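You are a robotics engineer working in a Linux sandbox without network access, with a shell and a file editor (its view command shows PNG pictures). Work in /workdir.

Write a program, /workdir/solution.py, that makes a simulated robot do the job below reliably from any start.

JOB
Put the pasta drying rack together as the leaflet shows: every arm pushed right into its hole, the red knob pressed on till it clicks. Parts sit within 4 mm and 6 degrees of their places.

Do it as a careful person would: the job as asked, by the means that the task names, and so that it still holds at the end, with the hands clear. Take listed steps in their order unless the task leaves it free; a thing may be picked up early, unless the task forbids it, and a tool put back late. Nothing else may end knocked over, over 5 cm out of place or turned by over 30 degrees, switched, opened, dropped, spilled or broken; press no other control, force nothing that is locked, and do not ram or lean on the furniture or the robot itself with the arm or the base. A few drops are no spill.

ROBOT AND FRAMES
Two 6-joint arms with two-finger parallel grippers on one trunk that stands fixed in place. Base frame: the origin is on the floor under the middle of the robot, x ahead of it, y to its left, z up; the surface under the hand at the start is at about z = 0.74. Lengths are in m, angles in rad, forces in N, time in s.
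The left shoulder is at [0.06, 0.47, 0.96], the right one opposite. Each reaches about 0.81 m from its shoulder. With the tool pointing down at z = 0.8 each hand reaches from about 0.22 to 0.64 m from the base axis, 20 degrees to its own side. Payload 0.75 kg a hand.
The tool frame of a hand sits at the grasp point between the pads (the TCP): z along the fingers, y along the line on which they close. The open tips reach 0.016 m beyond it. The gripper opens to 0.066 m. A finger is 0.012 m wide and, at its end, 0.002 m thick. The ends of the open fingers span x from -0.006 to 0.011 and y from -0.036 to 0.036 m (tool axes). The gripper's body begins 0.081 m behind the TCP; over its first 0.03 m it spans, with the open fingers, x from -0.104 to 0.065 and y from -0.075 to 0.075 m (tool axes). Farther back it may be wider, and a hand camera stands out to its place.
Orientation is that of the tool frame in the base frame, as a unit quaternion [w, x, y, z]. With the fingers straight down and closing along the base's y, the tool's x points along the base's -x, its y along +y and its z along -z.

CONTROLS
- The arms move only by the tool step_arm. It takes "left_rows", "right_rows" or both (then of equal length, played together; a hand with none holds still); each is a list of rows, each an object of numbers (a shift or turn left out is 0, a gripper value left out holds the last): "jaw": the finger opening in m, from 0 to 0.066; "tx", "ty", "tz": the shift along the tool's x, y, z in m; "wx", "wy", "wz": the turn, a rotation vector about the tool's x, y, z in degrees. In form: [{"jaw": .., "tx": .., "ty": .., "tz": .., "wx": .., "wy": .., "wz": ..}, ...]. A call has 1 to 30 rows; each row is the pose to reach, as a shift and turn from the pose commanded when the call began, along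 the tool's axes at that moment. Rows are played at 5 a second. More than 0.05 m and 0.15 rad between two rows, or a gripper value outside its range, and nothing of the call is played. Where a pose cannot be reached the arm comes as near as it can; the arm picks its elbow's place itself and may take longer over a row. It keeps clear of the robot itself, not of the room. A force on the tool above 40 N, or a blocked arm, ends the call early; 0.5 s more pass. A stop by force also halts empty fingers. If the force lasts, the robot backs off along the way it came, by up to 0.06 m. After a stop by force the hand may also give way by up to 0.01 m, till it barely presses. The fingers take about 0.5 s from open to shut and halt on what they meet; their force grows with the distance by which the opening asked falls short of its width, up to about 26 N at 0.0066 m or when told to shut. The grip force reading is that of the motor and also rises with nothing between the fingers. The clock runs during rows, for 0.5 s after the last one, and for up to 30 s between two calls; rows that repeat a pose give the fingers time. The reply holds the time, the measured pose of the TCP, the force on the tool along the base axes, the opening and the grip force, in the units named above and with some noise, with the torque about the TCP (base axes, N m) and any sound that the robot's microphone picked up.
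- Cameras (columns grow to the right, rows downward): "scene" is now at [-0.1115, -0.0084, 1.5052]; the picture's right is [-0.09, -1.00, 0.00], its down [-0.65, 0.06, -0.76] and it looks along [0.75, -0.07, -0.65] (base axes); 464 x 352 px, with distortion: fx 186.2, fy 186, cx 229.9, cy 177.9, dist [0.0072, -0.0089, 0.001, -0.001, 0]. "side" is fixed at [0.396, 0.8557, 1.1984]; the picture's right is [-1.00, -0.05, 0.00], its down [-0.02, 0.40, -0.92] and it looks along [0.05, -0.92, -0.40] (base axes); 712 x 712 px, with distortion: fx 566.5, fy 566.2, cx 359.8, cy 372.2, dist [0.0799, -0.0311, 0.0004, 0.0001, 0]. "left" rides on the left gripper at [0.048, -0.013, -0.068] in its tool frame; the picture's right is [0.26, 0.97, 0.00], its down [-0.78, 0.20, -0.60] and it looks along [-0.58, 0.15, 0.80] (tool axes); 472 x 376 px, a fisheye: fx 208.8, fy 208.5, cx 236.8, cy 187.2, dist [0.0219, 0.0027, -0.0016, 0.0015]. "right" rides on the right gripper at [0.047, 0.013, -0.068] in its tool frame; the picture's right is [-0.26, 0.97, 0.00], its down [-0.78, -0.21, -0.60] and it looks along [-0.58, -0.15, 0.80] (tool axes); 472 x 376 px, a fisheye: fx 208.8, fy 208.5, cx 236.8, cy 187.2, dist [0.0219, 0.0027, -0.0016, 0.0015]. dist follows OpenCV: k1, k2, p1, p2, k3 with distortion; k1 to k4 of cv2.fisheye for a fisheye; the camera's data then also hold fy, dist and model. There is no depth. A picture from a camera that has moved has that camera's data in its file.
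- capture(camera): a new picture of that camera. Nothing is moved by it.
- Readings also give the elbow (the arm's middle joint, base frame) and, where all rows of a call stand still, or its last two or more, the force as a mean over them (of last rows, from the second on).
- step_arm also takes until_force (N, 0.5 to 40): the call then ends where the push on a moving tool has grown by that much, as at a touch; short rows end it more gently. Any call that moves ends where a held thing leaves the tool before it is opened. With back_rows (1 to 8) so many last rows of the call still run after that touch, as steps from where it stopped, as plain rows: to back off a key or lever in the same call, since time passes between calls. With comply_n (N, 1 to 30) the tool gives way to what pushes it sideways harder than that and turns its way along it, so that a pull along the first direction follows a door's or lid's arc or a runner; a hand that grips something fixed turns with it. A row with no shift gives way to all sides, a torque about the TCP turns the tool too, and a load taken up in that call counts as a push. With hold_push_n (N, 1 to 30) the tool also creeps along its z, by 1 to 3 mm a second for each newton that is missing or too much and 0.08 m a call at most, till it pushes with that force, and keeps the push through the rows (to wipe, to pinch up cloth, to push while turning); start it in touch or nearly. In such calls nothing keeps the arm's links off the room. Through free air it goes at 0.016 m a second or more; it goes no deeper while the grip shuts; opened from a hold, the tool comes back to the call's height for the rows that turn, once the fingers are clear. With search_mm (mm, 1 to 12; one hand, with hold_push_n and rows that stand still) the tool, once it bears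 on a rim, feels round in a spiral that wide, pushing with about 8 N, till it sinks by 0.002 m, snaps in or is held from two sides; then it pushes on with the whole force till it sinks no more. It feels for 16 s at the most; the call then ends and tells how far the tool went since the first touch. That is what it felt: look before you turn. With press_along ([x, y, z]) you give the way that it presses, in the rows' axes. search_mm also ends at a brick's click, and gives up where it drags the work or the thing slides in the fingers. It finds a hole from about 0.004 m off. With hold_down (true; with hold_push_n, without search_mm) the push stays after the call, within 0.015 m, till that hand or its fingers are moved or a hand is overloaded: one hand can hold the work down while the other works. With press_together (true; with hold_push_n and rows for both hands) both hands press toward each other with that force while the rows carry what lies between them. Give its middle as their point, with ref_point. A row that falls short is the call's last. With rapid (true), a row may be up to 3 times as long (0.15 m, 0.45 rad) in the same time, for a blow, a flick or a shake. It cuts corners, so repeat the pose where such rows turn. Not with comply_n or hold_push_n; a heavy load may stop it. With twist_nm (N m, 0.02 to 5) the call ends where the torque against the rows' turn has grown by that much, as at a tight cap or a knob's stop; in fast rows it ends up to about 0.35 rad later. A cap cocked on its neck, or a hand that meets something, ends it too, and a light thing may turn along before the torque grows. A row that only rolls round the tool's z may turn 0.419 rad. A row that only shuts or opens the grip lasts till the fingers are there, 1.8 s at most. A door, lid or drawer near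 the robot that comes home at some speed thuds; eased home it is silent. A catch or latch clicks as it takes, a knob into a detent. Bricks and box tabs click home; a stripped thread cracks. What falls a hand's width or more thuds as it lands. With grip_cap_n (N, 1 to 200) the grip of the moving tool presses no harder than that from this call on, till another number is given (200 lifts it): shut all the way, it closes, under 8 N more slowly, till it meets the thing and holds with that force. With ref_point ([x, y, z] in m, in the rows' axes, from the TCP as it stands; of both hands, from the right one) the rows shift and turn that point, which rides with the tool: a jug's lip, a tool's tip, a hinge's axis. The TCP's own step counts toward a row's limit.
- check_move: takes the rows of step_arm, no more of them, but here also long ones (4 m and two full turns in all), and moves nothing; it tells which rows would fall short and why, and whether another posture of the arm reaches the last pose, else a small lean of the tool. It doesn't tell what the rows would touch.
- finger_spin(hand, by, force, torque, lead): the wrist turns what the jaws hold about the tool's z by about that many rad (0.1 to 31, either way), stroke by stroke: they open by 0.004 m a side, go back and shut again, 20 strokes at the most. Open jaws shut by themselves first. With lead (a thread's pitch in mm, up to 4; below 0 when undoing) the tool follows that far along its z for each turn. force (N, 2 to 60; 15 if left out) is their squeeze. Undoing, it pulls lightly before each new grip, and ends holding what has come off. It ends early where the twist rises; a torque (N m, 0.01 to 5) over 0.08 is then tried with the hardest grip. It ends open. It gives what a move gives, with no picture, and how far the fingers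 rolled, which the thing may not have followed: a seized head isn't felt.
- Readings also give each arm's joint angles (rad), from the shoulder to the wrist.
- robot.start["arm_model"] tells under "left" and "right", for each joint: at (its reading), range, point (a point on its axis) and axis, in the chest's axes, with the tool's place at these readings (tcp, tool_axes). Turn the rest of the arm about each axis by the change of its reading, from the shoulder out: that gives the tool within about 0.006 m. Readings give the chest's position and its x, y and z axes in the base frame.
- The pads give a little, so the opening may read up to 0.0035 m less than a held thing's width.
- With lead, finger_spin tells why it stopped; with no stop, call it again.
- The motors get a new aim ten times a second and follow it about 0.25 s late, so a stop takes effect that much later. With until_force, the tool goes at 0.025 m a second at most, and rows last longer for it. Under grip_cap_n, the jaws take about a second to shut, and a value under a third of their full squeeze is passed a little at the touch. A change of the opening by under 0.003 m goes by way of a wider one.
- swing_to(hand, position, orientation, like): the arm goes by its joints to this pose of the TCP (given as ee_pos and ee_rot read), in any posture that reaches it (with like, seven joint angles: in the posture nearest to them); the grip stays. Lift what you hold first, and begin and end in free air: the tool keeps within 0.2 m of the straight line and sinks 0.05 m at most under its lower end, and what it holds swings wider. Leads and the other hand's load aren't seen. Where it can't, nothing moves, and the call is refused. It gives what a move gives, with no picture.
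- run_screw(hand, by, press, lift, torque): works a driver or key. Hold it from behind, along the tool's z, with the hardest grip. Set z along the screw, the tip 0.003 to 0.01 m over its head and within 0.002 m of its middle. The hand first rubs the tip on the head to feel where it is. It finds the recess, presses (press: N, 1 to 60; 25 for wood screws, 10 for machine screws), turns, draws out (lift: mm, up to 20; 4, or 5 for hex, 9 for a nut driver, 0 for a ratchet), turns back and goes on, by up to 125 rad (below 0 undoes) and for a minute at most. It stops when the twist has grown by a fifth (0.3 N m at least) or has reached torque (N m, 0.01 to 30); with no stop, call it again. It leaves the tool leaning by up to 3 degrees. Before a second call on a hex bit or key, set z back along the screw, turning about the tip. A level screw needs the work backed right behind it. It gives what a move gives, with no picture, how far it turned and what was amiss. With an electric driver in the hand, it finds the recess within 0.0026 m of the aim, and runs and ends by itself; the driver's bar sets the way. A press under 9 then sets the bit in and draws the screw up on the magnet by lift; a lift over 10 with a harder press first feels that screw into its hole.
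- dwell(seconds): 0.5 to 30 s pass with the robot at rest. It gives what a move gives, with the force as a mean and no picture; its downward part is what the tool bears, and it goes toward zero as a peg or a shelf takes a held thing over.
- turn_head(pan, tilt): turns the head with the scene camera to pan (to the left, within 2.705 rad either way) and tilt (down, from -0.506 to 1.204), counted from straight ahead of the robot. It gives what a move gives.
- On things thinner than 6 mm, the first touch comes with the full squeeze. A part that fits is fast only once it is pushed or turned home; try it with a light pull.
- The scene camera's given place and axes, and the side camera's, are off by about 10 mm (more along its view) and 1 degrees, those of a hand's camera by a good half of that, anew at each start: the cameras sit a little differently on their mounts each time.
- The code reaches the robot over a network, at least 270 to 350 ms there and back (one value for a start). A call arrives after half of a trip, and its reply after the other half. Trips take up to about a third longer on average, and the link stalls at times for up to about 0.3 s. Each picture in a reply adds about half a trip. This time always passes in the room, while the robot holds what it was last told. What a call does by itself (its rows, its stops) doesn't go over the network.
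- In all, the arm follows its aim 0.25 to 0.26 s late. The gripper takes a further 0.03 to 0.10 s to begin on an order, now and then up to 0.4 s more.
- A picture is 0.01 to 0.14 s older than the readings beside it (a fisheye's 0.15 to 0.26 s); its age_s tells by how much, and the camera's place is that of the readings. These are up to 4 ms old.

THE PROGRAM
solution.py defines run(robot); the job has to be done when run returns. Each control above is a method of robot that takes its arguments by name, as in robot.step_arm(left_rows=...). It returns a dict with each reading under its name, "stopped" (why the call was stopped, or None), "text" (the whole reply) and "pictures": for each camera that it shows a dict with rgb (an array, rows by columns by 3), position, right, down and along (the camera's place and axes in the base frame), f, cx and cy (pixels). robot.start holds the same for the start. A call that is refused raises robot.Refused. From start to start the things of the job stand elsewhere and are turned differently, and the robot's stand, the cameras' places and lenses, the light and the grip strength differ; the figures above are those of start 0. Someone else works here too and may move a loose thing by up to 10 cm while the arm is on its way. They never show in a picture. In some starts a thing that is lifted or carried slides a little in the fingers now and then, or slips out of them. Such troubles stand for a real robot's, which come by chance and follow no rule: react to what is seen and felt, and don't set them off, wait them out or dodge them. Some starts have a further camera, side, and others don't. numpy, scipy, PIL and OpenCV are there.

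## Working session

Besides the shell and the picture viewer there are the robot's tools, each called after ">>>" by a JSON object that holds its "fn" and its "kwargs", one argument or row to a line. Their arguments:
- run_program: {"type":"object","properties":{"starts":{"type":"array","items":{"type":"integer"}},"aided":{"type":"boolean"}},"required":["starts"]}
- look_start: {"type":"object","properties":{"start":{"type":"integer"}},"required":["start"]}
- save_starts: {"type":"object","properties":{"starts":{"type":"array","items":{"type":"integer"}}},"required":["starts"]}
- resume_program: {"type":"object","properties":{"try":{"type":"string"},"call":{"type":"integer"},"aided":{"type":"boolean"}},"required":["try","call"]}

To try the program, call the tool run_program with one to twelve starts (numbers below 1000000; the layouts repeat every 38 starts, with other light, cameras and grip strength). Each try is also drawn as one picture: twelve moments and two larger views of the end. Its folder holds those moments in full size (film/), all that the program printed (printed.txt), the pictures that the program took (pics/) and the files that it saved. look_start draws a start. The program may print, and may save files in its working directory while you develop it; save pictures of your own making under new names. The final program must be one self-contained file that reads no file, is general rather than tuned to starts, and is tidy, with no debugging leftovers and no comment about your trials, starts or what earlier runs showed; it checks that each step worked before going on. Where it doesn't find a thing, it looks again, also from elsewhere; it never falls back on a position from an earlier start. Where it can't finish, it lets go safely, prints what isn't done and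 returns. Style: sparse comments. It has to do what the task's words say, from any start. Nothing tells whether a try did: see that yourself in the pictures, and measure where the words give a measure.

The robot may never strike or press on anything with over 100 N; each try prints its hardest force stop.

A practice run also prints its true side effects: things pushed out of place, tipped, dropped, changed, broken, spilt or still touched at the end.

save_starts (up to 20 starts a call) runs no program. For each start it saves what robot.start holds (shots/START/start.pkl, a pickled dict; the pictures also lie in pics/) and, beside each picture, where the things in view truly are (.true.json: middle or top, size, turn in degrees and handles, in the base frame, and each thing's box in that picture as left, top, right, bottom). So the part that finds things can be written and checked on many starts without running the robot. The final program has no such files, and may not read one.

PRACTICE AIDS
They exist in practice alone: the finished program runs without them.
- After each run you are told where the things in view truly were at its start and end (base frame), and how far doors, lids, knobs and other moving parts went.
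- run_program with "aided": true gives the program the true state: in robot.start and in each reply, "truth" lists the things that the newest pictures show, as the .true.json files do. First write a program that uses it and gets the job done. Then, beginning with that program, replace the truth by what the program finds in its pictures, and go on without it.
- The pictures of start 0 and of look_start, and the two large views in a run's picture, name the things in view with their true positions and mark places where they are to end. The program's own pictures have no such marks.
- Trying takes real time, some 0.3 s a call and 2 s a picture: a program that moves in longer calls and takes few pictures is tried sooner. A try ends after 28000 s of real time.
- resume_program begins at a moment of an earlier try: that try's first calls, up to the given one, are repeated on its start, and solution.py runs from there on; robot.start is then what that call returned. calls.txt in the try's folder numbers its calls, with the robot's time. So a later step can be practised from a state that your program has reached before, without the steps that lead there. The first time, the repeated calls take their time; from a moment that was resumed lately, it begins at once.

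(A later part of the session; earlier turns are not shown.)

```bash
cd /workdir && cat src/a_geo.py src/b_vis.py
```

```text
"""Puts the pasta drying rack together: post into foot, eight arms from the bottom up, knob on top."""
import copy
import itertools
from contextlib import suppress
from dataclasses import dataclass
from functools import cached_property, partial

import cv2
import numpy as np
from numpy.linalg import inv, norm
from scipy.optimize import least_squares
from scipy.sparse.csgraph import dijkstra
from scipy.spatial.transform import Rotation

X, Y, Z = np.eye(3)
DEG = np.pi / 180


# ---------------------------------------------------------------- poses

def unit(v):
    v = np.asarray(v, float)
    return v / (norm(v, axis=-1, keepdims=True) + 1e-12)


def rot(v):
    return Rotation.from_rotvec(v).as_matrix()


def rotvec(T):
    return Rotation.from_matrix(T[:3, :3]).as_rotvec()


def frame(p=(0, 0, 0), R=np.eye(3)):
    T = np.eye(4)
    T[:3, :3], T[:3, 3] = R, p
    return T


def turn(v):
    return frame(R=rot(v))


def apply(T, P):
    return np.asarray(P) @ T[:3, :3].T + T[:3, 3]


def twist(x):
    return frame(x[:3], rot(x[3:]))


def gap(A, B):
    """The shift and turn, in A's axes, that take A to B."""
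    D = inv(A) @ B
    return np.r_[D[:3, 3], rotvec(D)]


def blend(A, B, share):
    return A @ twist(gap(A, B) * share)


def between(a, b):
    """The smallest rotation that takes direction a to b."""
    axis = np.cross(a, b)
    return rot(unit(axis) * np.arctan2(norm(axis), np.dot(a, b)))


def respun(T, like):
    """T, spun about its own z so that it lies as near as it can to like."""
    return frame(T[:3, 3], between(like[:3, 2], T[:3, 2]) @ like[:3, :3])


def adjoint(T):
    A = np.kron(np.eye(2), T[:3, :3])
    A[:3, 3:] = np.cross(T[:3, 3], T[:3, :3].T).T
    return A


def fuse(estimates):
    """The mean of poses that come with their covariances."""
    first = estimates[0][0]
    pull = sum(inv(cov) @ gap(first, T) for T, cov in estimates)
    return first @ twist(np.linalg.solve(sum(inv(cov) for _, cov in estimates), pull))


def heading(v):
    return np.arctan2(v[1], v[0])


def wrap(angle, period=2 * np.pi):
    return (angle + period / 2) % period - period / 2


def aim(azimuth, pitch, roll=0.0):
    """Tool axes: fingers toward azimuth, pitch below level; at roll 0 the camera is underneath."""
    return rot(Z * azimuth) @ rot(Y * (np.pi / 2 + pitch)) @ rot(Z * roll)


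# ---------------------------------------------------------------- pictures and edge fitting
# A shape maps the eye's place in a thing's frame to its visible edge points.
# Each point is a row: place, tangent, and the way to the brighter side (zero if not known).

def line(a, b, n, bright=(0, 0, 0)):
    a, b = np.asarray(a, float), np.asarray(b, float)
    P = a + np.outer((np.arange(n) + 0.5) / n, b - a)
    return np.c_[P, np.tile(np.r_[unit(b - a), bright], (n, 1))]


def arc(r, z, middle, half, n, bright=0):
    t = middle + half * ((2 * np.arange(n) + 1) / n - 1)
    out = np.c_[np.cos(t), np.sin(t), 0 * t]
    return np.c_[r * out + z * Z, np.cross(Z, out), bright * out]


def flanks(eye, r, z0, z1, n, bright=0):
    half = np.arccos(min(r / norm(eye[:2]), 1))
    outs = [rot(Z * (heading(eye) + s * half)) @ X for s in (1, -1)]
    return np.vstack([line(r * o + z0 * Z, r * o + z1 * Z, n, bright * o) for o in outs])


def moved(T, E):
    return np.c_[apply(T, E[:, :3]), E[:, 3:6] @ T[:3, :3].T, E[:, 6:] @ T[:3, :3].T]


def spread(shift, angle, pivot=(0, 0, 0)):
    """Covariance of a pose, in its own axes, that may shift and may turn about pivot."""
    A = np.eye(6)
    A[:3, 3:] = np.cross(np.asarray(pivot, float), np.eye(3)).T
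    return A @ np.diag(np.r_[np.ones(3) * shift, np.ones(3) * angle] ** 2) @ A.T


@dataclass
class Fit:
    pose: np.ndarray
    info: np.ndarray
    share: float
    surprise: float
    score: float


def best_fit(fits):
    return max(fits, key=lambda fit: fit.score)


class View:
    def __init__(self, picture, pose=None):
        self.rgb = picture["rgb"].astype(np.float32)
        u, _, v = np.linalg.svd(np.c_[picture["right"], picture["down"], picture["along"]])
        self.pose = frame(picture["position"], u @ v) if pose is None else pose
        self.fisheye = picture["model"] == "fisheye"
        self.dist = [float(k) for k in picture["dist"]]
        self.focal = np.float32([picture["f"], picture["fy"]])
        self.centre = np.float32([picture["cx"], picture["cy"]])
        rows, cols = np.indices(self.rgb.shape[:2])
        self.free = np.ones(rows.shape, np.float32)
        if self.fisheye:
            self.free[np.hypot(cols - self.centre[0], rows - self.centre[1]) > 228] = 0
        self.level = np.percentile(self.rgb[self.free > 0].mean(1), 75) / 170
        self.maps = {}

    def lens(self, P):
        x, y, z, k = P[..., 0], P[..., 1], P[..., 2], self.dist
        if self.fisheye:
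            r = np.sqrt(x * x + y * y) + 1e-9
            t = np.arctan2(r, z)
            s = np.minimum(t * t, 2.5)
            g = t * (1 + s * (k[0] + s * (k[1] + s * (k[2] + s * k[3])))) / r
            u, v = x * g, y * g
        else:
            x, y = x / np.maximum(z, 1e-3), y / np.maximum(z, 1e-3)
            s = np.minimum(x * x + y * y, 2.5)
            g = 1 + s * (k[0] + s * (k[1] + s * k[4]))
            u = x * g + 2 * k[2] * x * y + k[3] * (s + 2 * x * x)
            v = y * g + 2 * k[3] * x * y + k[2] * (s + 2 * y * y)
        return np.stack([u, v], -1) * self.focal + self.centre

    def project(self, P):
        return self.lens(apply(inv(self.pose), P))

    def eye(self, T):
        return apply(inv(T), self.pose[:3, 3])

    def sample(self, uv, image=None):
        image = self.rgb if image is None else image
        flat = uv.reshape(-1, 2).astype(np.float32)
        grid = np.resize(flat, (len(flat) // 1024 + 1, 1024, 2))
        out = cv2.remap(image, grid, None, cv2.INTER_LINEAR).reshape((-1,) + image.shape[2:])
        return out[:len(flat)].reshape(uv.shape[:-1] + image.shape[2:])

    def without(self, bodies):
        """The picture less what the convex bodies, each given by points, cover of it."""
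        rest = copy.copy(self)
        rest.free, rest.maps = self.free.copy(), {}
        for P in bodies:
            hull = cv2.convexHull(np.clip(self.project(P), -2000, 2000).astype(np.int32))
            cv2.fillConvexPoly(rest.free, hull, 0)
            cv2.polylines(rest.free, [hull], True, 0, 5)
        return rest

    def doubt(self, T, shift=0.0, yaw=0.0):
        """How far from T a thing may show: the hand's own error, and its being shifted or turned on the table."""
        A = adjoint(inv(frame(R=T[:3, :3])))
        return spread(0.005, 0.04, self.eye(T)) + A @ spread([shift, shift, 0.2 * shift], [0, 0, yaw]) @ A.T

    def upright(self, T, height):
        """T without the hand's tilt, for a thing known to stand upright at this height."""
        eye, R = self.pose[:3, 3], between(T[:3, 2], Z)
        return frame(np.r_[(eye + R @ (T[:3, 3] - eye))[:2], height], R @ T[:3, :3])

    def linearise(self, T, E):
        """Pixels of the edge points, their normals and polarity, and how they move with T."""
        M = inv(self.pose) @ T
        P = apply(M, E[:, :3])
        uv = self.lens(P)
        G = np.stack([self.lens(P + 1e-5 * M[:3, i]) - uv for i in range(3)], -1) / 1e-5
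        normal = unit(np.einsum("nij,nj->ni", G, E[:, 3:6]))[:, ::-1] * [-1, 1]
        g = np.einsum("ni,nij->nj", normal, G)
        return uv, normal, np.sign((g * E[:, 6:]).sum(1)), np.c_[g, np.cross(E[:, :3], g)]

    def probe(self, uv, normal, polarity, reach):
        """Offset and weight of the likeliest edge along each normal."""
        s = np.arange(-reach - 1, reach + 1.01, 0.5)
        at = uv[:, None] + s[:, None] * normal[:, None]
        along = (normal[:, ::-1] * [-1, 1])[:, None]
        profile = sum(self.sample(at + k * along) for k in (-1.2, 0, 1.2)) / 3
        step = (profile[:, 2:] - profile[:, :-2]) / self.level
        free = self.sample(at, self.free) > 0.99
        g = norm(step, axis=2) * (step.sum(2) * polarity[:, None] >= 0)
        peak = (g[:, 1:-1] >= g[:, 2:]) & (g[:, 1:-1] > g[:, :-2]) & free[:, :-4] & free[:, 4:]
        rank = peak * np.sqrt(g[:, 1:-1]) * np.exp(-(s[2:-2] / reach) ** 2)
        n, i = np.arange(len(uv)), rank.argmax(1)
        a, b, c = g[n, i], g[n, i + 1], g[n, i + 2]
        weight = (rank.max(1) > 0) * np.clip((b - 2.5) / 8, 0, 1)
        offset = s[i + 2] + 0.25 * (a - c) / np.minimum(a - 2 * b + c, -1e-6)
        return np.where(weight > 0, offset, 0), weight, free[:, len(s) // 2 - 2:len(s) // 2 + 3].all(1)

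    def refine(self, shape, T, cov, reaches=(5, 3, 2, 2), prior=None):
        prior, stiff = T if prior is None else prior, inv(cov) * 0.5
        for reach in reaches:
            uv, normal, polarity, J = self.linearise(T, shape(self.eye(T)))
            offset, weight, seen = self.probe(uv, normal, polarity, reach)
            pull, dx = stiff @ gap(T, prior), np.zeros(6)
            for width in reach * np.array([0.8, 0.5, 0.35, 0.3]):
                w = weight / (1 + ((J @ dx - offset) / width) ** 2) ** 2
                info = J.T @ (J * w[:, None]) + stiff
                dx = np.linalg.solve(info, J.T @ (w * offset) + pull)
            T = T @ twist(dx)
        hits = (np.sqrt(weight) * np.exp(-((J @ dx - offset) / 0.8) ** 2))[seen].sum()
        surprise = gap(prior, T) @ stiff @ gap(prior, T)
        return Fit(T, info, hits / max(seen.sum(), 0.3 * len(seen)), surprise, hits - 0.3 * seen.sum() - surprise)

    def edge_maps(self, slack):
        """Edge strength within slack pixels, for 16 directions with a polarity and 16 without."""
        if slack not in self.maps:
            soft = cv2.GaussianBlur(self.rgb, (0, 0), 0.8) / (8 * self.level)
            gx, gy = cv2.Sobel(soft, -1, 1, 0), cv2.Sobel(soft, -1, 0, 1)
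            steps = [gx * float(np.cos(a)) + gy * float(np.sin(a)) for a in np.arange(8) * np.pi / 8]
            sizes = [np.sqrt(cv2.transform(s * s, np.ones((1, 3)))) for s in steps]
            free = cv2.erode(self.free, np.ones((3, 3)))
            plain = [np.maximum(sizes[k] - sizes[k - 4], 0) * free for k in range(8)]
            plain = [m / (m + 6) for m in plain]
            signed = [plain[k % 8] * ((cv2.transform(steps[k % 8], np.ones((1, 3))) > 0) == (k < 8)) for k in range(16)]
            disc = cv2.getStructuringElement(cv2.MORPH_ELLIPSE, (2 * slack + 1,) * 2)
            maps = [cv2.GaussianBlur(cv2.dilate(m, disc), (0, 0), 0.5 + 0.5 * slack) for m in signed + plain]
            maps = [(m - 0.5 * cv2.blur(m, (41, 41)) - 0.1) * free for m in maps]
            self.maps[slack] = np.pad(np.stack(maps + maps[16:]), ((0, 0), (1, 1), (1, 1)))
        return self.maps[slack]

    def rate(self, T, E, x, slack):
        """How well the edges E match at each of the poses T @ twist(x)."""
        M, maps = inv(self.pose) @ T, self.edge_maps(slack)
        R = np.float32(M[:3, :3] @ rot(x[:, 3:])).transpose(0, 2, 1)
        t = np.float32(apply(M, x[:, :3]))[:, None]
        uv = self.lens(np.float32(E[:, :3]) @ R + t)
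        d = self.lens(np.float32(E[:, :3] + 1e-3 * E[:, 3:6]) @ R + t) - uv
        polarity = self.linearise(T, E)[2]
        way = np.rint(np.arctan2(d[..., 0], -d[..., 1]) * (8 / np.pi)).astype(np.int32)
        way = (way + 8 * (polarity < 0)) % 16 + 16 * (polarity == 0)
        col, row = (np.clip(uv[..., i] + 1.5, 0, maps.shape[2 - i] - 1).astype(np.int32) for i in (0, 1))
        return maps[way, row, col].mean(1)

    def search(self, shape, T, cov, count=12000):
        """The best fit of the shape anywhere within cov of T."""
        rng, root = np.random.default_rng(0), np.linalg.cholesky(cov)
        E = shape(self.eye(T))
        shown = self.sample(self.project(apply(T, E[:, :3])), np.ones_like(self.free)) > 0
        E = E[shown] if shown.sum() > 15 else E
        E = E[::len(E) // 60 + 1]
        J = self.linearise(T, E)[3] @ root
        metric = J.T @ J / len(J)
        x = rng.standard_normal((count, 6)) * 1.3
        for slack, keep in ((5, 150), (5, 100), (3, 60), (3, 40), (2, 20), (1, 8)):
            x = x[np.argsort(0.003 * (x * x).sum(1) - self.rate(T, E, x @ root.T, slack))]
            best = []
            while len(x) and len(best) < keep:
                best.append(x[0])
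                x = x[(((x - x[0]) @ metric) * (x - x[0])).sum(1) > (slack + 1) ** 2]
            jitter = np.linalg.cholesky(inv(metric * 3 / slack ** 2 + np.eye(6) * 2))
            x = np.repeat(best, 3000 // len(best), 0)
            x = np.vstack([best, x + rng.standard_normal(x.shape) @ jitter.T])
        return best_fit(self.refine(shape, T @ twist(root @ b), cov, (4, 3, 2, 2), T) for b in best)

    def whirl(self, shape, T):
        """The best fit of a post that stands about at T but may face any way."""
        cov = spread(0.003, [0.02, 0.02, 0.15], Z * 0.2)
        return best_fit(self.refine(shape, T @ turn(Z * a), cov) for a in np.arange(30) * 12 * DEG).pose, cov

    def tumble(self, shape, T):
        """The best fit of a knob that is about at T but may stand or lie any way."""
        standing = self.refine(shape, frame(T[:3, 3]), spread(0.003, 0.04))
        lying = best_fit(self.refine(shape, frame(T[:3, 3], R), spread(0.003, [0.15, 0.15, 0.01])) for R in KNOB_RESTS)
        return (lying if lying.share > standing.share + 0.1 else standing).pose, spread(0.003, 0.04)

    def follow(self, shape, T, cov):
        """As search, but quick where the thing shows close to T."""
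        fit = self.refine(shape, T, cov, (6, 4, 3, 2, 2))
        return fit if fit.share > 0.7 else best_fit([fit, self.search(shape, T, cov, 4000)])
```

```bash
cd /workdir && cat src/c_shapes.py src/c_tones.py src/d_arm.py
```

```text
# ---------------------------------------------------------------- the parts
# Frames: foot at the socket's mouth, post at the tenon's end, knob at the middle of its ball (all z up);
# a dowel (one of the rack's arms) at its middle with z along it; a board at the middle of its top.

TABLE, BOARD_HEIGHT = 0.74, 0.012
FOOT_HALF, FOOT_HEIGHT, SOCKET_HALF = 0.08, 0.026, 0.0126
BOARD_TOP, FOOT_TOP = TABLE + BOARD_HEIGHT, TABLE + FOOT_HEIGHT
POST_R, POST_LENGTH, TENON_HALF, TENON_LENGTH = 0.02, 0.245, 0.011, 0.02
HOLE_DEPTH = 0.029
DOWEL_R, DOWEL_HALF = 0.006, 0.075
PEG_R, PEG_LENGTH, PEG_END = 0.0049, 0.0118, -0.027
KNOB_PROFILE = np.c_[[0, 12.9, 13.6, 17.5, 17.4, 15.3, 4.2, 0], [-15.2, -15.2, -12, -4.1, 4.7, 8.7, 16, 16]] / 1000
KNOB_RESTS = [aim(way * DEG, (tilt - 90) * DEG) for tilt in (70, 105, 145) for way in range(0, 360, 20)] + [aim(0, np.pi / 2)]
PAD = np.array([0.0037, 0, 0.002])
QUARTERS = [turn(Z * k * np.pi / 2) for k in range(4)]
SPIRAL = {i: frame(Z * 0.01662 * i, rot(Z * 135 * DEG * i)) for i in range(-3, 8)}
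HOLES = [SPIRAL[i] @ frame([POST_R, 0, 0.1049], aim(np.pi, 0)) for i in range(8)]
BORE = arc(0.006, 0.003, 0, np.pi, 16, 1)


def countersink():
    out, depth = BORE[:, 6:], np.zeros(len(BORE))
    for _ in range(8):
        P = out * (0.0084 - 0.8 * depth)[:, None] + np.outer(depth, Z)
        depth = POST_R - np.sqrt(POST_R ** 2 - P[:, 1] ** 2)
    return np.c_[P, unit(np.roll(P, -1, 0) - np.roll(P, 1, 0)), out * (out[:, :1] < 0)]


RIM = countersink()


def fingers_shape(width):
    E = []
    for side in ([1, 1, 1], [1, -1, 1]):
        tip = np.array([PAD[0], width / 2, 0.016])
        for a, b, bright in (([-4.2, 0, 0], [4.2, 0, 0], Z), ([-5.5, 0, -1.5], [-10.6, 0, -30], -X),
                             ([5.6, 0, -1.5], [12.5, 8.5, -30], X)):
            E.append(line((tip + np.array(a) / 1000) * side, (tip + np.array(b) / 1000) * side, 12, bright))
    return lambda eye: np.vstack(E)


def finger_hulls(tool, width):
    P = np.array([[-5.3, 0, 16], [5.3, 0, 16], [-5.3, 2, 16], [5.3, 2, 16], [-20, 2.5, -65], [22, 14, -37],
                  [24, 28, -40], [-24, 28, -40], [20, 10, -70], [20, 28, -70]]) / 1000 + [PAD[0], width / 2, 0]
    P = np.array([a + (b - a) * t for a in P for b in P for t in (0, 0.25, 0.5)])
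    rail = [[0.015, y, z] for y in (-0.015, 0.015) for z in (-0.073, -0.1)]
    return [apply(tool, points) for points in (P, P * [1, -1, 1], rail)]


def outline(half_x, half_y, r):
    E = []
    for k, Q in enumerate(QUARTERS):
        a, b = (half_y, half_x) if k % 2 else (half_x, half_y)
        E += [moved(Q, line([a, r - b, 0], [a, b - r, 0], 10, X)),
              moved(Q @ frame([a - r, b - r, 0]), arc(r, 0, np.pi / 4, np.pi / 4, 4, 1))]
    return np.vstack(E)


def slab(eye, E, height):
    facing = (unit(eye - E[:, :3]) * E[:, 6:]).sum(1)
    low, crease = E[facing > 0.1], E[facing > 0.3]
    low[:, 2] -= height
    crease[:, 6:] *= -1
    return np.vstack([E[facing < -0.05], low, crease])


FOOT_OUTLINE = outline(FOOT_HALF, FOOT_HALF, 0.0203)
SOCKET = np.vstack([moved(Q, line([SOCKET_HALF, -0.01, 0], [SOCKET_HALF, 0.01, 0], 6, X)) for Q in QUARTERS])


def foot_shape(eye):
    E = slab(eye, FOOT_OUTLINE, FOOT_HEIGHT - 0.002)
    return np.vstack([E, SOCKET[unit(eye - SOCKET[:, :3])[:, 2] * 0.4 < np.abs((unit(eye) * SOCKET[:, 6:]).sum(1))]])


def plain_post_shape(eye):
    near = heading(eye)
    E = [flanks(eye, POST_R, TENON_LENGTH + 0.004, POST_LENGTH - 0.003, 30), arc(POST_R, TENON_LENGTH, near, 1.2, 12)]
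    if eye[2] > POST_LENGTH + 0.01:
        E += [arc(POST_R - 0.0005, POST_LENGTH, near + np.pi, 1.2, 12), arc(0.005, POST_LENGTH, 0, np.pi, 8, 1)]
    else:
        E.append(arc(POST_R, POST_LENGTH - 0.0005, near, 1.2, 12))
    return np.vstack(E)


def post_shape(eye, first_open=0, tenon=True):
    E = [plain_post_shape(eye)]
    for H in HOLES[first_open:]:
        e = unit(apply(inv(H), eye))
        if e[2] < -0.35:
            bore = -e[2] - BORE[:, 6:] @ e > 0.15
            rim = (~bore | (np.abs(BORE[:, 6]) > 0.7)) & (RIM[:, 1] / POST_R * e[1] - e[2] > 0.15)
            E.append(moved(H, np.vstack([BORE[bore], RIM[rim]])))
    for Q in QUARTERS if tenon else ():
        e, h = Q[:3, :3].T @ eye, TENON_HALF
        seen = TENON_LENGTH - 0.002 - max(e[2] - TENON_LENGTH, 0) * 0.009 / (norm(e[:2]) - POST_R)
        if e[0] > 0.03 and seen > 0:
            E.append(moved(Q, line([h, -0.009, 0], [h, 0.009, 0], 6)))
        if (e[0] > h) != (e[1] > h) and seen > 0:
            E.append(moved(Q, line([h, h, 0.002], [h, h, 0.002 + seen], 5)))
    return np.vstack(E)


def dowel_shape(eye, bright=0, span=(-DOWEL_HALF, DOWEL_HALF)):
    E = [flanks(eye, DOWEL_R, span[0] + 0.003, span[1] - 0.003, 18, bright)]
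    for end in np.sign([z for z in span if abs(z) == DOWEL_HALF]):
        side = heading(eye) + (np.pi if eye[2] * end > DOWEL_HALF else 0)
        rim = arc(DOWEL_R - 0.0006, end * (DOWEL_HALF - 0.0003), side, 0.9, 9)
        rim[:, 8] = end * bright
        E.append(rim)
    return np.vstack(E)


def held_dowel_shape(eye):
    return np.vstack([dowel_shape(eye, span=span) for span in ((0.032, DOWEL_HALF), (-DOWEL_HALF, -0.025))])


def rack_shape(eye, count):
    """The post in its foot, with the roots of the arms that are in."""
    E = [post_shape(eye, count, False)]
    for H in HOLES[:count]:
        root = moved(H, flanks(apply(inv(H), eye), DOWEL_R, -0.04, -0.004, 6))
        ray = unit(eye[:2] - root[:, :2])
        ahead = -(root[:, :2] * ray).sum(1)
        E.append(root[(ahead < 0) | (norm(root[:, :2] + ray * ahead[:, None], axis=1) > POST_R + 0.001)])
    return np.vstack(E)


def lathe(eye, profile):
    """Outline of a turned body whose profile is given as rows of radius and height."""
    (r, z), (dr, dz) = profile[:-1].T, np.diff(profile, axis=0).T
    edge = np.arccos(np.clip((dz * r + dr * (eye[2] - z)) / (dz * norm(eye[:2]) + 1e-12), -1, 1))
    E = []
    for (k, t), s in itertools.product(enumerate(edge), (1, -1)):
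        if 0 < t < np.pi:
            E.append(moved(turn(Z * (heading(eye) + s * t)), line(*np.insert(profile[k:k + 2], 1, 0, 1), 4)))
        if k and abs(t - edge[k - 1]) > 0.25:
            E.append(arc(*profile[k], heading(eye) + s * (t + edge[k - 1]) / 2, abs(t - edge[k - 1]) / 2, 4))
    return np.vstack(E)


def knob_shape(eye, peg=True):
    E = [lathe(eye, KNOB_PROFILE)]
    seen = PEG_LENGTH - max(eye[2] - PEG_END - PEG_LENGTH, 0) * 0.008 / max(norm(eye[:2]) - 0.013, 1e-3)
    if peg and seen > 0.003:
        side = heading(eye) + (np.pi if eye[2] < PEG_END else 0)
        E += [flanks(eye, PEG_R, PEG_END + 0.001, PEG_END + seen - 0.001, 5), arc(PEG_R - 0.0003, PEG_END, side, 1, 5)]
    return np.vstack(E)


# ---------------------------------------------------------------- finding things from afar
# A stencil's rows are points of a thing with a weight: above 0 on it, below 0 just beside it.

CELL = 0.004
FIELD = np.stack(np.meshgrid(np.arange(0.12, 0.92, CELL), np.arange(-0.72, 0.72, CELL), 0, indexing="ij"), -1)[:, :, 0]

# Log brightness, red over green and green over blue, all against the table: mean, then spread.
TONES = {"table": [[0, 0, 0], [0.18, 0.025, 0.035]], "wood": [[-0.15, 0.045, 0.075], [0.22, 0.03, 0.045]],
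         "foot": [[-0.4, 0.26, 0.14], [0.25, 0.06, 0.08]], "board": [[-0.9, -0.01, -0.07], [0.25, 0.06, 0.1]],
         "knob": [[-0.8, 0.75, 0], [0.45, 0.22, 0.25]]}


def lattice(xs, ys, zs):
    return np.array(list(itertools.product(xs, ys, zs)), float)


def stencil(on, beside):
    return np.vstack([np.c_[P, np.full(len(P), sign / len(P))] for P, sign in ((on, 1), (beside, -1))])


def bar_stencil(r, z0, z1):
    along, off = np.linspace(z0 + r / 2, z1 - r / 2, 14), 1.25 * r + 0.007
    ends = lattice([0], [-r / 2, 0, r / 2], [z0 - off, z1 + off])
    return stencil(lattice([0], [-r / 3, r / 3], along), np.vstack([lattice([0], [-off, off], along), ends]))


FOOT_STENCIL = stencil(np.vstack([outline(h, h, 0.02)[::2, :3] for h in (0.072, 0.045)]),
                       outline(0.095, 0.095, 0.035)[:, :3]) - [0, 0, FOOT_HEIGHT / 2, 0]
RUNGS = [frame([x, 0, 0.018], aim(np.pi / 2, 0)) for x in np.arange(-0.14, 0.036, 0.002)]
POST_STENCIL = bar_stencil(POST_R, TENON_LENGTH, POST_LENGTH)
DOWEL_STENCIL = bar_stencil(DOWEL_R, -DOWEL_HALF, DOWEL_HALF)
RUNG_STENCIL = stencil(*[lattice([0], off, [-0.03, -0.015, 0, 0.015, 0.03]) for off in ([-0.02, 0.02], [-0.002, 0.002])])
BOARD_STENCIL = np.vstack([stencil(outline(0.143, 0.084, 0.01)[:, :3], outline(0.165, 0.105, 0.02)[:, :3]),
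                           stencil(*[lattice(np.arange(0.05, 0.13, 0.015) * s, [-0.047, 0.047], [0.01]) for s in (1, -1)]) * [1, 1, 1, 0.25]])
KNOB_STENCIL = stencil(arc(0.012, 0, 0, np.pi, 8)[:, :3], arc(0.034, 0, 0, np.pi, 12)[:, :3])


class Overview:
    """A picture sorted by colour and laid out on level planes."""

    def __init__(self, view):
        self.view, self.planes = view, {}
        r, g, b = np.log(cv2.GaussianBlur(view.rgb, (0, 0), 0.6) + 8).transpose(2, 0, 1)
        light = (r + g + b) / 3
        tone = np.dstack([light, r - g + 0.18 * light, g - b + 0.15 * light])
        uv = view.project(FIELD[45:170:3, 55:-55:3] + Z * TABLE)
        self.tone = tone - np.median(view.sample(uv, tone)[view.sample(uv, view.free) > 0.99], 0)
        odds = {name: np.exp(-0.5 * (((self.tone - mean) / size) ** 2).sum(2)) for name, (mean, size) in TONES.items()}
        self.maps = {name: np.float32(p / (sum(odds.values()) + 0.005)) * view.free for name, p in odds.items()}

    def plane(self, name, z):
        if (name, z) not in self.planes:
            self.planes[name, z] = np.pad(self.view.sample(self.view.project(FIELD + Z * z), self.maps[name]), 80)
        return self.planes[name, z]

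    def rate(self, name, marks, T):
        return self.view.sample(self.view.project(apply(T, marks[:, :3])), self.maps[name]) @ marks[:, 3]

    def rungs(self, board):
        """The dowels that lie in the board's rests."""
        scores = np.array([self.rate("board", RUNG_STENCIL, board @ T) for T in RUNGS])
        return [board @ T for k, T in enumerate(RUNGS) if scores[k] > 0.25 and k - min(k, 15) + scores[k - min(k, 15):k + 16].argmax() == k]

    def open_table(self):
        """For each cell of the field, how far the bare table reaches round it."""
        bare = self.view.sample(self.view.project(FIELD + Z * TABLE), self.maps["table"] + self.maps["wood"])
        return cv2.distanceTransform(np.uint8(cv2.blur(bare, (5, 5)) > 0.5), cv2.DIST_L2, 3) * CELL

    def scan(self, name, marks, stances, least, apart=0.1):
        """The likeliest poses of a thing that rests in one of the stances."""
        scores = np.zeros((len(stances),) + FIELD.shape[:2], np.float32)
        for score, T in zip(scores, stances):
            for (x, y, z), weight in zip(apply(T, marks[:, :3]), marks[:, 3]):
                i, j = 80 + round(x / CELL), 80 + round(y / CELL)
                score += float(weight) * self.plane(name, round(z, 3))[i:i + len(score), j:j + score.shape[1]]
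        best, found = scores.max(0), []
        while best.max() > least and len(found) < 4:
            i, j = np.unravel_index(best.argmax(), best.shape)
            found.append(frame(FIELD[i, j]) @ stances[scores[:, i, j].argmax()])
            best[norm(FIELD - FIELD[i, j], axis=2) < apart] = 0
        return found

    @cached_property
    def boards(self):
        return self.scan("board", BOARD_STENCIL, stances(BOARD_TOP, 357, 3), 0.5, 0.17)[:2]

    def find(self, name):
        if name == "foot":
            return self.scan("foot", FOOT_STENCIL, stances(FOOT_TOP, 87, 3), 0.4)
        if name == "post":
            return self.scan("wood", POST_STENCIL, stances(TABLE + 0.003), 0.45)
        if name == "knob":
            return self.scan("knob", KNOB_STENCIL, stances(TABLE + 0.031), 0.35)
        return [T for board in self.boards for T in self.rungs(board)]


def stances(z, span=0, step=1, R=np.eye(3)):
    return [frame(Z * z, rot(Z * a * DEG) @ R) for a in np.arange(0, span + step / 2, step)]


# ---------------------------------------------------------------- arm geometry and path planning

SHOULDER = np.array([0.06, -0.47, 0.96])
UPPER, FORE, HAND, BEND = 0.30594, 0.3, 0.2, 0.1974
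LOW = np.array([-3.054, -1.815, 0.035, -3.054, -1.833, -3.054])
HIGH = np.array([3.054, 1.2217, 3.107, 3.054, 2.199, 3.054])

# Bodies are sets of balls: x, y, z, radius.
FINGER = np.array([[3, 2, 11, 6], [3, 4, 0, 9], [3, 7, -13, 13], [-7, 11, -28, 13], [14, 11, -28, 13],
                   [-10, 15, -42, 15], [18, 15, -42, 15], [3, 18, -62, 22]]) / 1000
PALM = np.array([[x, y, -85, 20] for x in (-11, 17) for y in (-60, -30, 0, 30, 60)]
                + [[56, 13, -80, 14], [-4, 0, -110, 32], [0, 0, -145, 37], [0, 0, -175, 35], [0, 0, -200, 35],
                   [-80, 0, -112, 30], [-45, 0, -120, 20]]) / 1000
NOTHING = np.zeros((0, 4))


def rod(a, b, r):
    n = int(norm(np.subtract(b, a)) / max(1.2 * r, 0.015)) + 2
    return np.c_[np.linspace(a, b, n), np.full(n, r)]


def placed(T, balls):
    return np.c_[apply(T, balls[:, :3]), balls[:, 3]]


def shell(balls):
    """Points on the skin of the balls."""
    return (balls[:, None, :3] + balls[:, None, 3:] * unit(lattice(*[(-1, 0, 1)] * 3))).reshape(-1, 3)


def spin(axis, angles):
    return rot(np.outer(angles, axis))


class Chain:
    """Kinematics of one arm, for many postures at once; the left arm mirrors the right."""

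    def __init__(self, side):
        self.flip = np.array([1, -1.0 if side == "left" else 1, 1])
        self.shoulder = SHOULDER * self.flip

    def links(self, q):
        q = np.atleast_2d(q)
        base = spin(Z, q[:, 0])
        elbow = SHOULDER + (base @ spin(Y, q[:, 1] + BEND))[..., 2] * UPPER
        fore = base @ spin(Y, q[:, 1] + q[:, 2])
        wrist = elbow + fore[..., 2] * FORE
        R = fore @ spin(Z, q[:, 3]) @ spin(Y, q[:, 4]) @ spin(Z, q[:, 5])
        T = np.tile(np.eye(4), (len(q), 1, 1))
        T[:, :3, :3], T[:, :3, 3] = R * np.outer(self.flip, self.flip), (wrist + R[..., 2] * HAND) * self.flip
        return elbow * self.flip, wrist * self.flip, T

    def forward(self, q):
        T = self.links(q)[2]
        return T if np.ndim(q) == 2 else T[0]

    def inverse(self, T):
        """Both wrist solutions for each pose, and their margin to the limits (below 0: out of reach)."""
        T = np.reshape(T, (-1, 4, 4))
        R = T[:, :3, :3] * np.outer(self.flip, self.flip)
        w = T[:, :3, 3] * self.flip - R[..., 2] * HAND - SHOULDER
        reach = norm(w, axis=1)
        d = np.clip(reach, 0.05, UPPER + FORE - 1e-6)
        yaw, lean = np.arctan2(w[:, 1], w[:, 0]), np.arctan2(norm(w[:, :2], axis=1), w[:, 2])
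        upper = lean - np.arccos((UPPER ** 2 + d * d - FORE ** 2) / (2 * UPPER * d))
        fore = lean + np.arccos((FORE ** 2 + d * d - UPPER ** 2) / (2 * FORE * d))
        W = (spin(Z, yaw) @ spin(Y, fore)).transpose(0, 2, 1) @ R
        q = np.stack([np.c_[yaw, upper - BEND, fore - upper + BEND, np.arctan2(s * W[:, 1, 2], s * W[:, 0, 2]),
                            s * np.arccos(np.clip(W[:, 2, 2], -1, 1)), np.arctan2(s * W[:, 2, 1], -s * W[:, 2, 0])]
                      for s in (1, -1)], 1)
        margin = np.minimum(np.minimum(q - LOW, HIGH - q).min(2), 6 * (UPPER + FORE - reach)[:, None])
        return q, margin

    def trace(self, poses, q):
        """The postures that lead on from q through the poses; None if the arm can't follow."""
        path = []
        for options, margin in zip(*self.inverse(np.array(poses))):
            k = np.abs(options - q).max(1).argmin()
            if margin[k] < 0 or np.abs(options[k] - q).max() > 1.7:
                return None
            q = options[k]
            path.append(q)

    def ease(self, tracks, branch=0):
        """Postures along each track of poses, and how easily the arm follows it (below 0: it can't)."""
        q, margin = self.inverse(np.array(tracks))
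        q = q[:, branch].reshape(len(tracks), -1, 6)
        margin = np.minimum(margin[:, branch].reshape(q.shape[:2]), np.abs(q[..., 4]) - 0.15).min(1)
        return q, np.clip(1.3 - np.abs(np.diff(q, axis=1, prepend=q[:, :1])).max((1, 2)), None, margin.clip(None, 0.35))

    def body(self, q, width, load=NOTHING):
        """Balls of fingers, load, palm and arm, in that order, for each posture."""
        elbow, wrist, T = self.links(q)
        finger = FINGER + [0, width / 2, 0, 0]
        hand = np.vstack([finger, finger * [1, -1, 1, 1], load, PALM * np.r_[self.flip, 1]])
        centres = hand[:, :3] @ T[:, :3, :3].transpose(0, 2, 1) + T[:, None, :3, 3]
        arm = [wrist + (elbow - wrist) * t for t in np.linspace(0.13, 1, 7)] + [(elbow + self.shoulder) / 2]
        radii = np.r_[hand[:, 3], [0.036] * 6, 0.05, 0.05]
        centres = np.concatenate([centres, np.stack(arm, 1)], 1)
        return np.concatenate([centres, np.broadcast_to(radii[:, None], centres.shape[:2] + (1,))], 2)


def spacing(bodies, balls):
    """For each ball of each body, the room to the nearest of the other balls."""
    if not len(balls):
        return np.ones(bodies.shape[:2])
    P, O = np.float32(bodies[..., :3].reshape(-1, 3)), np.float32(balls[:, :3])
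    near = [(np.sqrt(np.maximum((p * p).sum(1)[:, None] - 2 * p @ O.T + (O * O).sum(1), 0)) - np.float32(balls[:, 3])).min(1)
            for p in np.array_split(P, len(P) // 4000 + 1)]
    return np.concatenate(near).reshape(bodies.shape[:2]) - bodies[..., 3]


def steps(a, b, size=0.06):
    n = int(np.abs((b - a) * [1, 1, 1, 0.55, 0.55, 0.45]).max() / size) + 1
    return a + np.outer(np.arange(1, n + 1) / n, b - a)


def find_path(chain, start, goal, room):
    """Via postures from start to goal that keep clear of everything; room rates postures."""
    rng = np.random.default_rng(1)
    ends = room(np.array([start, goal]))
    nodes = [start, goal]
    for q in (start, goal):
        T = chain.forward(q)
        for up, back in ((0.06, 0), (0, 0.06), (0.06, 0.06), (0.15, 0.03), (0.1, 0.12), (0.25, 0.1)):
            lifted = chain.trace([frame(Z * up * t) @ T @ frame(-Z * back * t) for t in (0.3, 0.6, 1)], q)
            nodes += [] if lifted is None else [lifted[-1]]
    mixes = start + np.outer(rng.random(60), goal - start) + rng.normal([0, -0.35, 0, 0, 0, 0], 0.3, (60, 6))
    mixes = np.clip(mixes, LOW + 0.1, HIGH - 0.1)
    nodes = np.vstack([nodes, mixes[room(mixes) > 0.05][:16]])
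    cost = norm((nodes[:, None] - nodes) * [1, 1, 1, 0.3, 0.4, 0.2], axis=2) + 0.05
    checked = set()
    while True:
        total, before = dijkstra(np.where(np.isfinite(cost), cost, 0), indices=0, return_predecessors=True)
        if not np.isfinite(total[1]):
            return None
        route = [1]
        while route[0]:
            route.insert(0, before[route[0]])
        fresh = [edge for edge in zip(route, route[1:]) if edge not in checked]
        if not fresh:
            return nodes[route]
        for a, b in fresh:
            path = steps(nodes[a], nodes[b], 0.025)
            free, tips = room(path), chain.forward(path)[:, :3, 3]
            away = norm(tips[:, None] - chain.forward(nodes[:2])[:, :3, 3], axis=2)
            needed = np.minimum((ends - 0.004 + 0.1 * away).min(1), 0.015)
            wanted = np.minimum((ends + 0.4 * away).min(1), 0.05)
            cost[a, b] += np.inf if (free < needed).any() else 12 * np.maximum(wanted - free, 0).sum()
            checked.add((a, b))
```

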